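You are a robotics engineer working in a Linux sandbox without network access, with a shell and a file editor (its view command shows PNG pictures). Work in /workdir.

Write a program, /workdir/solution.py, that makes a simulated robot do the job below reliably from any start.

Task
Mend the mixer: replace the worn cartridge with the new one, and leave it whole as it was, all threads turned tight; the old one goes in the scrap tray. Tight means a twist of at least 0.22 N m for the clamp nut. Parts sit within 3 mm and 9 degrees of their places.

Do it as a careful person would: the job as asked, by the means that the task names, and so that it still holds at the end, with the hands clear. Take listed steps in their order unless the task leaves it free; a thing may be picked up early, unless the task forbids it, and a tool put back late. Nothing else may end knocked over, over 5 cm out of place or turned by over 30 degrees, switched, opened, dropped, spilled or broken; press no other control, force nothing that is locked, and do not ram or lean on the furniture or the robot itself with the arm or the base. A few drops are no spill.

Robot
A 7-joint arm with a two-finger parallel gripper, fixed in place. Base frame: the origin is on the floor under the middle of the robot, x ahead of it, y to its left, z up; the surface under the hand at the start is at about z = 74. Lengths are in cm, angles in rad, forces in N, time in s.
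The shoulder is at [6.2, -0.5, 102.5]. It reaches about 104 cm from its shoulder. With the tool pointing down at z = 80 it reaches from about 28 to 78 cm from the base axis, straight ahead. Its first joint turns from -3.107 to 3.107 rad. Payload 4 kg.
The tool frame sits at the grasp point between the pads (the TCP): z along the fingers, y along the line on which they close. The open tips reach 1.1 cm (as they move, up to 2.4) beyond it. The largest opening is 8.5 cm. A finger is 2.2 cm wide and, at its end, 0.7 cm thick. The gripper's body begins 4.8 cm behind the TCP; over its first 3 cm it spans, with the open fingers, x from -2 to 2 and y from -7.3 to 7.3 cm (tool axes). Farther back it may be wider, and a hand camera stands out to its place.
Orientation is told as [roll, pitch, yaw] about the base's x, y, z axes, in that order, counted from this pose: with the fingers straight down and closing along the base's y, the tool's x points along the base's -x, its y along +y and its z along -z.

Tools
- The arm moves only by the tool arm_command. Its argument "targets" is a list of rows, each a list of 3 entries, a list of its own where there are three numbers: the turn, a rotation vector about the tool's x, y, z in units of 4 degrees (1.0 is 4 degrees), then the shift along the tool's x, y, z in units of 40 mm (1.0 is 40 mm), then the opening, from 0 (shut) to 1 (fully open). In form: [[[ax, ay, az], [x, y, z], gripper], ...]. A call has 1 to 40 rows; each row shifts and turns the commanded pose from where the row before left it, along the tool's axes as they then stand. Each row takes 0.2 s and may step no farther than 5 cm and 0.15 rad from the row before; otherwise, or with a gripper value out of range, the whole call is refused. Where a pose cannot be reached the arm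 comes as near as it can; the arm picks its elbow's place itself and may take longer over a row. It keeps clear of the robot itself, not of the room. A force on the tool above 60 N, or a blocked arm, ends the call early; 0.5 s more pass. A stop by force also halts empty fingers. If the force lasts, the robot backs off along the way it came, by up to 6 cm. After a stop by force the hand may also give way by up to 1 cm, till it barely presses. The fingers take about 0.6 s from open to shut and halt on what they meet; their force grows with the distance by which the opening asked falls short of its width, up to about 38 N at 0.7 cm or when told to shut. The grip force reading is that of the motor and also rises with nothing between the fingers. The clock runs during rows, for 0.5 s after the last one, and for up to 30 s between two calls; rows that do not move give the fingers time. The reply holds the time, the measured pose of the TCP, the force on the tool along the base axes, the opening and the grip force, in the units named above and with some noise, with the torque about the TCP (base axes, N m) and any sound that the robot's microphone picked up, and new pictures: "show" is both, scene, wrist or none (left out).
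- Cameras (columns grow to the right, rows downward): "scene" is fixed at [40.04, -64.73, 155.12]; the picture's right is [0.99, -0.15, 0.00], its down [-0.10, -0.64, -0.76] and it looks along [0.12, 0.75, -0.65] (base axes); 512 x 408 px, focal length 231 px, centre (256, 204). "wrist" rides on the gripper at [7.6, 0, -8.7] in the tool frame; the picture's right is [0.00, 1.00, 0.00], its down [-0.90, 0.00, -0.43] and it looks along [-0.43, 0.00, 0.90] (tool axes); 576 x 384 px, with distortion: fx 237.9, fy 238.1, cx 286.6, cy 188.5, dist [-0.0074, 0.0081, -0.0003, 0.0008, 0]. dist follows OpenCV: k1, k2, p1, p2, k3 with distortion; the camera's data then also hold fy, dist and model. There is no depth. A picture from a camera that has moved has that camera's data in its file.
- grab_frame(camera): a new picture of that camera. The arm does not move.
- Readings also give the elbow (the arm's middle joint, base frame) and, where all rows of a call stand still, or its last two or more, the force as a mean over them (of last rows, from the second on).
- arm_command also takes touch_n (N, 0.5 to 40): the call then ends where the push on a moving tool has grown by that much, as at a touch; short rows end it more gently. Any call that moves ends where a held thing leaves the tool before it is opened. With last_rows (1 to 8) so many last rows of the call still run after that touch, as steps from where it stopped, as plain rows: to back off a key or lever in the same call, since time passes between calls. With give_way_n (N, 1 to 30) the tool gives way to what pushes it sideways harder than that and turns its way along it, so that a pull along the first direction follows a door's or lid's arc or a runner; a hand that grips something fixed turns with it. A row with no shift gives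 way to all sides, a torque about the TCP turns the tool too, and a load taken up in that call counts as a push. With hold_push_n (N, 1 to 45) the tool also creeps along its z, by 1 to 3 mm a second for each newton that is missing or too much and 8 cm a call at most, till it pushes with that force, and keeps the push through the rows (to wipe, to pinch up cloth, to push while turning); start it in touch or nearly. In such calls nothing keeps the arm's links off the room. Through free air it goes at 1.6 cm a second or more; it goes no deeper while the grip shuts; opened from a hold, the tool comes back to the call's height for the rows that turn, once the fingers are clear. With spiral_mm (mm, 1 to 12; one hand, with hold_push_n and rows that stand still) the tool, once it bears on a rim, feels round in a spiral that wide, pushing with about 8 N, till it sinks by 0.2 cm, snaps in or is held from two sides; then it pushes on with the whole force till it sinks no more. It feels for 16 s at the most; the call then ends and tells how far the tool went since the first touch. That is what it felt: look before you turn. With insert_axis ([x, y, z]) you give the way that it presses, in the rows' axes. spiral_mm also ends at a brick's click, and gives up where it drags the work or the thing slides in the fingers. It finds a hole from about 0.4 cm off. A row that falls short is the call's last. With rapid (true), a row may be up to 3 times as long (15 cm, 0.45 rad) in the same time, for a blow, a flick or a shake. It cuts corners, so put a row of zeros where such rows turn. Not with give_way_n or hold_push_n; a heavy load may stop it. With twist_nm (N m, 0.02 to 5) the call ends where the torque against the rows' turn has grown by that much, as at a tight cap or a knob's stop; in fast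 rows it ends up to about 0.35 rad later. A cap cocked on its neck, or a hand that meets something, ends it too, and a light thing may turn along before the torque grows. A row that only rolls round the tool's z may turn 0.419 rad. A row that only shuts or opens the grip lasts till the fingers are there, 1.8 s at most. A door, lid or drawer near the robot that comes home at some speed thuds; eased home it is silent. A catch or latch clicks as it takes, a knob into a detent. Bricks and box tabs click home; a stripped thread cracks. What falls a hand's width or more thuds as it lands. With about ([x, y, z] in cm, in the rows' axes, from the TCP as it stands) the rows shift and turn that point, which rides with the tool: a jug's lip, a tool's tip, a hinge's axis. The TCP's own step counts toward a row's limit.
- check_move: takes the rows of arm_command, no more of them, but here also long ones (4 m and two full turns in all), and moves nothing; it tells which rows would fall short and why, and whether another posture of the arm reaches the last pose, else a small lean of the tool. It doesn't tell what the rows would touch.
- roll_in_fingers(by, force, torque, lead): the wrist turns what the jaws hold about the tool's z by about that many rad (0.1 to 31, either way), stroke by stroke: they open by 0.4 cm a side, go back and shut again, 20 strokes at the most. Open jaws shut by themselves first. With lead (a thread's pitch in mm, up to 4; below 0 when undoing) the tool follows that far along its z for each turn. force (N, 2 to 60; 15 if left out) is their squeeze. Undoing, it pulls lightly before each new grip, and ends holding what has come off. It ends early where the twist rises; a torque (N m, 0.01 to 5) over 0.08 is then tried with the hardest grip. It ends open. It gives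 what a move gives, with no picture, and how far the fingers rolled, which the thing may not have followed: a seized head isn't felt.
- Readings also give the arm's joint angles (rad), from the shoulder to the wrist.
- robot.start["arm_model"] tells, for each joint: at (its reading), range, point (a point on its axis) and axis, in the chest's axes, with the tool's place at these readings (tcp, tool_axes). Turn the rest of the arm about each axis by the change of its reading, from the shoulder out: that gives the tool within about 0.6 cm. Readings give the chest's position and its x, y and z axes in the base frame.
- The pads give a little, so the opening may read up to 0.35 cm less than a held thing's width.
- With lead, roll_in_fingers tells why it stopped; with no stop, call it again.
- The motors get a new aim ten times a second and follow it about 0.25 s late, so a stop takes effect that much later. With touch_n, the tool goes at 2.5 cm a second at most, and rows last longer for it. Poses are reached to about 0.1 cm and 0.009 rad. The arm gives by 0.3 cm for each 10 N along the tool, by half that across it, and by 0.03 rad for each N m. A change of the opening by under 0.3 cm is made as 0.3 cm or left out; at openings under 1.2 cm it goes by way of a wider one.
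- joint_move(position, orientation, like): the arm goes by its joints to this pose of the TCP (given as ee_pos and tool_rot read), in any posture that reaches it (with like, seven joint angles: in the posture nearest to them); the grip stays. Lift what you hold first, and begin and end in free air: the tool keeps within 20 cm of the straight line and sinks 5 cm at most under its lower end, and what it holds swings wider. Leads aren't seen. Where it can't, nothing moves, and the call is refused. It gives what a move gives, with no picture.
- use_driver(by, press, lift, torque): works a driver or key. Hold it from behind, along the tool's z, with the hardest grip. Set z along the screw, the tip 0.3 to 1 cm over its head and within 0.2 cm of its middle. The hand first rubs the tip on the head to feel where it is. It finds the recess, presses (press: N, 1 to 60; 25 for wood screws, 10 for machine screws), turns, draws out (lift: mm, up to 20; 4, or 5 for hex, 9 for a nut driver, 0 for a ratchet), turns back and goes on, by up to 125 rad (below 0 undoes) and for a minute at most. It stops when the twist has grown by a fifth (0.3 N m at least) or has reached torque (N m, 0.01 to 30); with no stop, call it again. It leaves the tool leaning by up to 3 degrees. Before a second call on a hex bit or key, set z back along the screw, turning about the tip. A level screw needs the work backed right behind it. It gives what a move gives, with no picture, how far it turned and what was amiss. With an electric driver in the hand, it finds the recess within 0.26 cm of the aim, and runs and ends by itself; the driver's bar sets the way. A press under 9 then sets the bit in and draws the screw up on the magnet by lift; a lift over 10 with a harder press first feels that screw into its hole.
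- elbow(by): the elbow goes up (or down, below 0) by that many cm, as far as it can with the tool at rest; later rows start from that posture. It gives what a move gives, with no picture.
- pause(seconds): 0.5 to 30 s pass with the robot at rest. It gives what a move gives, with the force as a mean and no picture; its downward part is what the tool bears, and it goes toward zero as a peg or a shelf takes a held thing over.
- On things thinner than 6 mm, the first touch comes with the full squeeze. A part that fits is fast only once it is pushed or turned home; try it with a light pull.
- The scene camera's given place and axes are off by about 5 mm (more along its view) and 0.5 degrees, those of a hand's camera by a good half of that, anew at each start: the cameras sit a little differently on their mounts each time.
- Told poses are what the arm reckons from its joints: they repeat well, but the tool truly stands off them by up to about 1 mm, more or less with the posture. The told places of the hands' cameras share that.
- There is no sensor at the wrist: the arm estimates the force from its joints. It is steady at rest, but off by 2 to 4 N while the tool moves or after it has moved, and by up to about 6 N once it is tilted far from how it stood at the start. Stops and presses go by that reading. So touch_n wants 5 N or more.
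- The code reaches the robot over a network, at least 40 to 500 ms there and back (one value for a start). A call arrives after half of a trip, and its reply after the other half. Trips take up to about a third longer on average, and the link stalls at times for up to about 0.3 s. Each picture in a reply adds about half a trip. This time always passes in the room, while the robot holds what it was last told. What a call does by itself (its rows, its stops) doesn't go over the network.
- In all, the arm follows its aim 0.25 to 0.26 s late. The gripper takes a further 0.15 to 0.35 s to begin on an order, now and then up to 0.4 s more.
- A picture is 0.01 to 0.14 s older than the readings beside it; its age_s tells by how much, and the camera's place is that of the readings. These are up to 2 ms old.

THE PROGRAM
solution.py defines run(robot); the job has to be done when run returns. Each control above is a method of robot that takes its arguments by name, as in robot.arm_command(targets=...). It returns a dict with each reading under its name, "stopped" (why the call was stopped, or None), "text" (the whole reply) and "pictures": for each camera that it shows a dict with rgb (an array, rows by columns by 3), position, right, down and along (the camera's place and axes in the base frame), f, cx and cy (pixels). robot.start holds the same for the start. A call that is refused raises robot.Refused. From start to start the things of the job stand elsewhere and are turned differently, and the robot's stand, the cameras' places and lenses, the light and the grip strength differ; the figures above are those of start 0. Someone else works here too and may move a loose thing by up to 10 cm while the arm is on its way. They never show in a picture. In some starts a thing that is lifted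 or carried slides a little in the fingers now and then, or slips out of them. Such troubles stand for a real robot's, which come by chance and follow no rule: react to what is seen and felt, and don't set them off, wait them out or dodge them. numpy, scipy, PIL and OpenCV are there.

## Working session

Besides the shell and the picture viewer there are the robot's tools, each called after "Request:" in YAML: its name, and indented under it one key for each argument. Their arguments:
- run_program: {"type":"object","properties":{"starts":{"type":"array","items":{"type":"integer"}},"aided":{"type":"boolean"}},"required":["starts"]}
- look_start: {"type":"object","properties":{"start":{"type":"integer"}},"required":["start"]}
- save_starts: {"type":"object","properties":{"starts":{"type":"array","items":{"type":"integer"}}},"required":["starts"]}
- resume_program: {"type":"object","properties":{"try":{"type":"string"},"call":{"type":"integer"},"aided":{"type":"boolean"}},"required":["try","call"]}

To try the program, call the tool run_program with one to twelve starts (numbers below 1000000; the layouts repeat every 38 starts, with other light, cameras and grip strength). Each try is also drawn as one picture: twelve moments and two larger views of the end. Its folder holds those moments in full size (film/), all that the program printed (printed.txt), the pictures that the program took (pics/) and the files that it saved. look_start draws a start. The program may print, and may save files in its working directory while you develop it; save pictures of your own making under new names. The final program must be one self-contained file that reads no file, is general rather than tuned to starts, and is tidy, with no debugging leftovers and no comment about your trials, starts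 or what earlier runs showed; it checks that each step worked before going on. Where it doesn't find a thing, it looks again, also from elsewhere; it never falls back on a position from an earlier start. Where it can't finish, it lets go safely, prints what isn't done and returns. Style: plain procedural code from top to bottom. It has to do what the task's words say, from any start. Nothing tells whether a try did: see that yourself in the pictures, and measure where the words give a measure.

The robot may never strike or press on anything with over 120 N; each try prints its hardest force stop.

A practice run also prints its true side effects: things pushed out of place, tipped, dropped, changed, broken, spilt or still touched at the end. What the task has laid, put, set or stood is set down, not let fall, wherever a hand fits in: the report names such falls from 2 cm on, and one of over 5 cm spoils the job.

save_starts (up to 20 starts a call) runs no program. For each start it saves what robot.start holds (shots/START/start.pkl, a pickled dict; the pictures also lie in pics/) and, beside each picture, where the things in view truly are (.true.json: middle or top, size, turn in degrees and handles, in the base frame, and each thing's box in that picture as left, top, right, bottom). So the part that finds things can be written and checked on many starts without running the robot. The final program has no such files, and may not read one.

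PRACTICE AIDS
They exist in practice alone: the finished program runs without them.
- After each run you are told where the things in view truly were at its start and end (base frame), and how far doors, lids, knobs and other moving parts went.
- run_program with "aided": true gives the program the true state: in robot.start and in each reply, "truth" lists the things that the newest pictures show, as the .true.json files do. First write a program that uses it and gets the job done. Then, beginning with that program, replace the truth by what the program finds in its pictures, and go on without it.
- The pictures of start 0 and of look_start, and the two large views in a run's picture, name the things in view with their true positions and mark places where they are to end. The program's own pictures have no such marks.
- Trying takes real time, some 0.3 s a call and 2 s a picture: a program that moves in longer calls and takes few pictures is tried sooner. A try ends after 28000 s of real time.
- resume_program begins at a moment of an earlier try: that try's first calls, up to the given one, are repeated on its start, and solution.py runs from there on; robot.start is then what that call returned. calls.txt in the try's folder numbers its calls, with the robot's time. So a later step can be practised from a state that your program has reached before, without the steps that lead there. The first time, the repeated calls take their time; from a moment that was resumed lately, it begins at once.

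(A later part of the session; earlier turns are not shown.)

View /tmp/a.png

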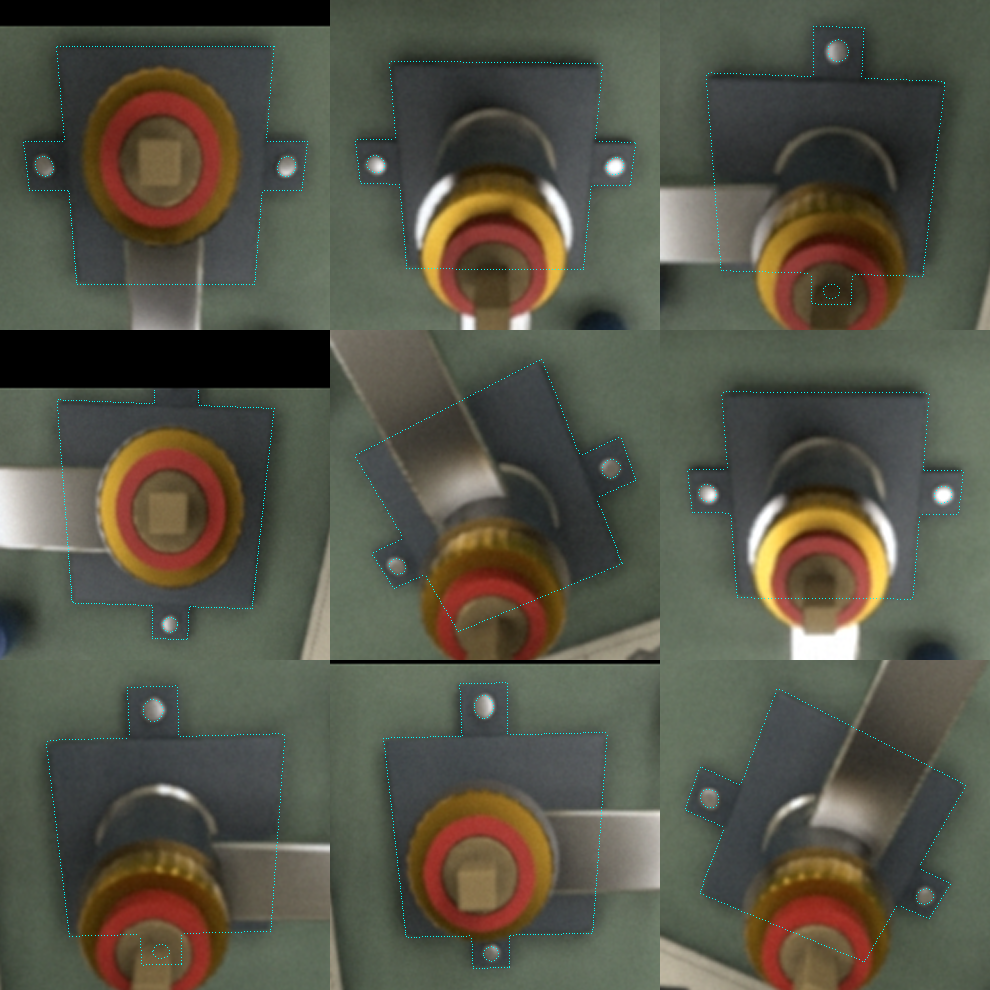

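```bash
cd /workdir && grep -h "^roll" runs/014_start1/printed.txt runs/014_start5/printed.txt | cut -c1-620; grep -hE "^(touch|press|pull|off)" runs/014_start1/printed.txt | cut -c1-420; grep -h -B2 -A1 LOST runs/014_*/printed.txt | cut -c1-500; cat runs/014_start1/calls.txt | tail -5
```

```text
roll t 177.2 p [67.56, 9.06, 86.49] [0.0, -0.002, 0.176] F [0.3, 0.9, -0.6] T [0.02, 0.02, -0.1] w 7.08 0.0 j [-0.1 -0.6  2.9]  ['fingers rolled: -12.741', 'strokes: 5']
roll t 214.2 p [67.5, 9.05, 87.29] [-0.003, 0.002, 0.174] F [0.0, 3.6, -1.0] T [-0.57, 0.05, 0.01] w 4.8 51.0 j [-0.1 -0.7  2.9] it has come off its thread and is still held ['fingers rolled: -6.283', 'strokes: 3']
roll t 161.3 p [62.44, 18.95, 86.56] [0.009, 0.0, 0.358] F [1.5, -0.4, 1.3] T [-0.07, 0.07, -0.05] w 7.1 0.0 j [-0.  -0.8  2.8]  ['fingers rolled: -12.915', 'strokes: 5']
roll t 198.1 p [62.45, 18.96, 87.35] [0.002, 0.002, 0.358] F [1.6, 3.6, 1.5] T [-0.69, 0.17, -0.13] w 4.79 41.7 j [-0.  -0.8  2.8] it has come off its thread and is still held ['fingers rolled: -6.283', 'strokes: 3']
roll t 358.8 p [62.43, 18.97, 86.22] [-0.009, 0.012, 0.347] F [1.5, 1.7, 2.5] T [-0.29, 0.03, -0.09] w 7.1 0.0 j [ 0.6  0.7 -2.8]  ['fingers rolled: 15.359', 'strokes: 6']
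roll t 397.2 p [62.39, 18.99, 86.11] [0.012, -0.004, 2.953] F [1.3, 1.2, 2.0] T [-0.18, -0.06, -0.08] w 7.13 0.0 j [ 0.4  0.  -0.5] the twist at the wrist rose to the torque asked for ['fingers rolled: 3.491', 'strokes: 4']
touch t 49.5 p [59.56, 17.96, 76.7] [0.002, 0.002, 3.136] F [1.8, 3.3, 1.7] T [-0.45, 0.19, 0.14] w 3.99 50.6 j [ 0.4  0.2 -0.2] stopped in row 9: the force on the tool changed by as much as was asked; the commanded pos 
pull t 64.3 p [67.52, 9.05, 86.12] [-0.003, -0.003, -3.137] F [4.9, 3.5, -4.2] T [-0.23, 0.08, 0.17] w 5.49 50.8 j [ 0.2  0.2 -0.1]  
pull t 65.3 p [67.52, 9.05, 86.12] [-0.003, -0.003, -3.137] F [6.0, 3.5, -7.0] T [-0.2, 0.05, 0.17] w 5.49 50.6 j [ 0.2  0.2 -0.1]  
pull t 66.3 p [67.52, 9.05, 86.12] [-0.003, -0.003, -3.137] F [6.7, 3.9, -9.8] T [-0.23, -0.04, 0.18] w 5.49 50.8 j [ 0.2  0.2 -0.1]  
pull t 67.3 p [67.53, 9.05, 86.12] [-0.003, -0.003, -3.137] F [7.8, 3.9, -12.8] T [-0.17, -0.07, 0.18] w 5.49 50.5 j [ 0.2  0.2 -0.1]  
pull t 68.4 p [67.47, 8.96, 87.05] [-0.004, -0.004, -3.138] F [3.4, 4.1, -0.4] T [-0.43, 0.43, 0.16] w 5.49 50.8 j [ 0.2  0.2 -0.1]  ['heard: pop']
touch t 79.0 p [66.5, 22.91, 76.62] [0.004, 0.0, 3.137] F [1.9, 1.9, 0.1] T [-0.26, 0.24, 0.2] w 5.49 50.8 j [ 0.4  0.2 -0.3] stopped in row 9: the force on the tool changed by as much as was asked; the commanded pos 
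touch t 102.7 p [53.54, 1.03, 76.59] [0.001, 0.002, -3.14] F [1.7, 1.9, 1.4] T [-0.25, 0.18, 0.17] w 3.39 50.8 j [0.1 0.1 0.1] stopped in row 9: the force on the tool changed by as much as was asked; the commanded pos 
touch t 229.7 p [49.55, 9.04, 76.62] [-0.004, 0.001, -3.141] F [2.6, 0.9, 1.2] T [-0.08, 0.3, 0.1] w 4.8 51.1 j [ 0.2  0.  -0.1] stopped in row 8: the force on the tool changed by as much as was asked; the commanded pos 
pull t 244.9 p [67.56, 9.02, 88.95] [0.004, 0.007, -3.14] F [4.2, 2.0, -3.9] T [-0.23, -0.07, 0.18] w 0.99 50.5 j [ 0.2  0.1 -0.1]  
pull t 245.9 p [67.56, 9.02, 88.95] [0.004, 0.007, -3.14] F [3.2, 2.6, -8.3] T [-0.25, -0.14, 0.11] w 0.99 50.8 j [ 0.2  0.1 -0.1]  
pull t 246.9 p [67.55, 9.03, 89.01] [0.004, 0.003, -3.14] F [2.3, 3.8, -13.8] T [-0.48, 0.01, 0.16] w 0.99 50.2 j [ 0.2  0.1 -0.1]  
pull t 247.8 p [67.55, 9.06, 89.18] [0.005, 0.003, -3.14] F [2.0, 4.0, -15.3] T [-0.5, 0.13, 0.11] w 0.99 51.0 j [ 0.2  0.1 -0.1]  
pull t 248.8 p [67.53, 9.06, 89.33] [0.005, 0.003, -3.14] F [0.6, 3.4, -14.7] T [-0.43, -0.05, 0.06] w 0.99 51.2 j [ 0.2  0.1 -0.1]  
pull t 249.8 p [67.52, 9.05, 89.52] [0.005, 0.003, -3.14] F [-0.2, 3.0, -16.6] T [-0.35, -0.2, 0.0] w 0.99 50.6 j [ 0.2  0.1 -0.1]  
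pull t 250.7 p [67.54, 9.05, 89.78] [0.005, 0.003, -3.14] F [-0.5, 1.5, -14.6] T [-0.14, -0.27, 0.05] w 0.99 51.1 j [ 0.2  0.1 -0.1]  
pull t 251.7 p [67.52, 9.02, 89.92] [0.005, 0.003, -3.14] F [0.0, 1.8, -14.3] T [-0.2, -0.18, 0.09] w 0.99 50.9 j [ 0.2  0.1 -0.1]  
pull t 252.7 p [67.53, 9.04, 90.11] [0.005, 0.003, -3.14] F [1.6, 1.6, -13.7] T [-0.13, 0.08, 0.05] w 0.99 50.9 j [ 0.2  0.1 -0.1]  
pull t 253.6 p [67.53, 9.04, 90.37] [0.005, 0.003, -3.14] F [0.5, 2.3, -13.2] T [-0.26, -0.07, 0.01] w 0.99 50.8 j [ 0.2  0.1 -0.1]  
pull t 254.6 p [67.54, 9.04, 90.51] [0.005, 0.003, -3.14] F [1.4, 1.1, -13.5] T [-0.07, 0.06, 0.02] w 0.99 50.7 j [ 0.2  0.1 -0.1]  
pull t 255.6 p [67.53, 9.04, 90.75] [0.005, 0.003, -3.14] F [1.0, 2.9, -12.8] T [-0.32, 0.05, 0.06] w 0.99 51.2 j [ 0.2  0.1 -0.1]  
touch t 266.4 p [65.49, -21.03, 82.35] [-0.006, -0.003, 3.14] F [1.6, 2.1, 1.9] T [-0.35, 0.06, 0.16] w 0.99 50.5 j [-0.3  0.1  0.4] stopped in row 9: the force on the tool changed by as much as was asked; the commanded pos 
   TRUE raised new cartridge [60.5, -3.7, 90.5] yaw -151.0 tilt 0 in hand [-0.03  0.17  3.98]
move t 287.8 p [65.12, 4.62, 94.4] [0.005, -0.002, -1.942] F [1.8, 1.1, 0.5] T [-0.2, 0.07, -0.05] w 0.0 41.1 j [-0.  -0.2  1. ] stopped in row 6: the held thing left the tool; the commanded pose is now the measured one ['heard: thud']
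LOST stopped in row 6: the held thing left the tool; the commanded pose is now the measured one
move t 292.6 p [65.02, 4.66, 104.01] [0.007, 0.002, -1.944] F [1.9, 1.9, -3.4] T [-0.13, 0.2, 0.07] w 8.52 0.0 j [-0.  -0.2  1. ]  
--
   TRUE nadir new cartridge [77.0, -4.5, 77.9] yaw 147.0 tilt 0 in hand [ 7.44  0.13 16.23]
move t 295.0 p [75.98, -4.36, 94.03] [-0.007, 0.004, 2.637] F [0.5, 0.3, -1.8] T [-0.13, 0.11, -0.01] w 3.44 0.1 j [-0.1  0.1 -0.4]  ['out of reach, approached as far as the arm can: row 5 (row 5: joint 4 at its end (1 is at the shoulder); short by 1.1 cm and 0.07 rad)']
LOST reach
move t 300.3 p [75.83, -4.42, 94.95] [-0.007, 0.007, 2.637] F [1.2, 1.0, -1.2] T [-0.27, 0.05, -0.06] w 8.51 0.2 j [-0.1  0.1 -0.4]  ['out of reach, approached as far as the arm can: row 1 (row 1: joint 4 at its end (1 is at the shoulder); short by 1.6 cm and 0.0 rad)']
--
   TRUE nadir new cartridge [78.4, -9.8, 77.9] yaw -162.0 tilt 0 in hand [ 7.56  0.24 16.03]
move t 271.8 p [75.51, -9.64, 93.92] [0.006, 0.003, -2.941] F [0.5, 0.3, -1.7] T [-0.22, -0.03, 0.32] w 3.45 0.1 j [-0.1  0.2  0.3]  ['out of reach, approached as far as the arm can: row 2 (row 2: joint 4 at its end (1 is at the shoulder); short by 0.3 cm and 0.017 rad)']
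LOST reach
move t 276.1 p [75.31, -9.59, 94.87] [0.005, 0.007, -2.941] F [2.0, -0.3, -1.4] T [-0.04, 0.24, 0.14] w 8.49 0.0 j [-0.1  0.2  0.3]  ['out of reach, approached as far as the arm can: row 1 (row 1: joint 4 at its end (1 is at the shoulder); short by 1.6 cm and 0.0 rad)']
--
   TRUE picked mixer lever [61.9, 12.8, 75.8] yaw -91.0 tilt 0 in hand [-2.66  0.07  1.04]
move t 619.6 p [64.59, 12.89, 92.3] [0.0, 0.005, -3.14] F [-1.7, 0.2, 1.3] T [-0.01, -0.33, -0.06] w 2.88 1.3 j [ 0.2 -0.  -0.2] stopped in row 6: the held thing left the tool; the commanded pose is now the measured one 
LOST stopped in row 6: the held thing left the tool; the commanded pose is now the measured one
move t 625.1 p [64.52, 12.89, 103.93] [-0.004, -0.002, -3.14] F [-1.6, 0.6, -0.3] T [-0.02, -0.32, -0.06] w 8.48 0.1 j [ 0.2 -0.  -0.2]  
143 287.8 s arm_command
144 290.6 s pause
145 290.9 s grab_frame
146 292.6 s arm_command
147 292.8 s grab_frame
```

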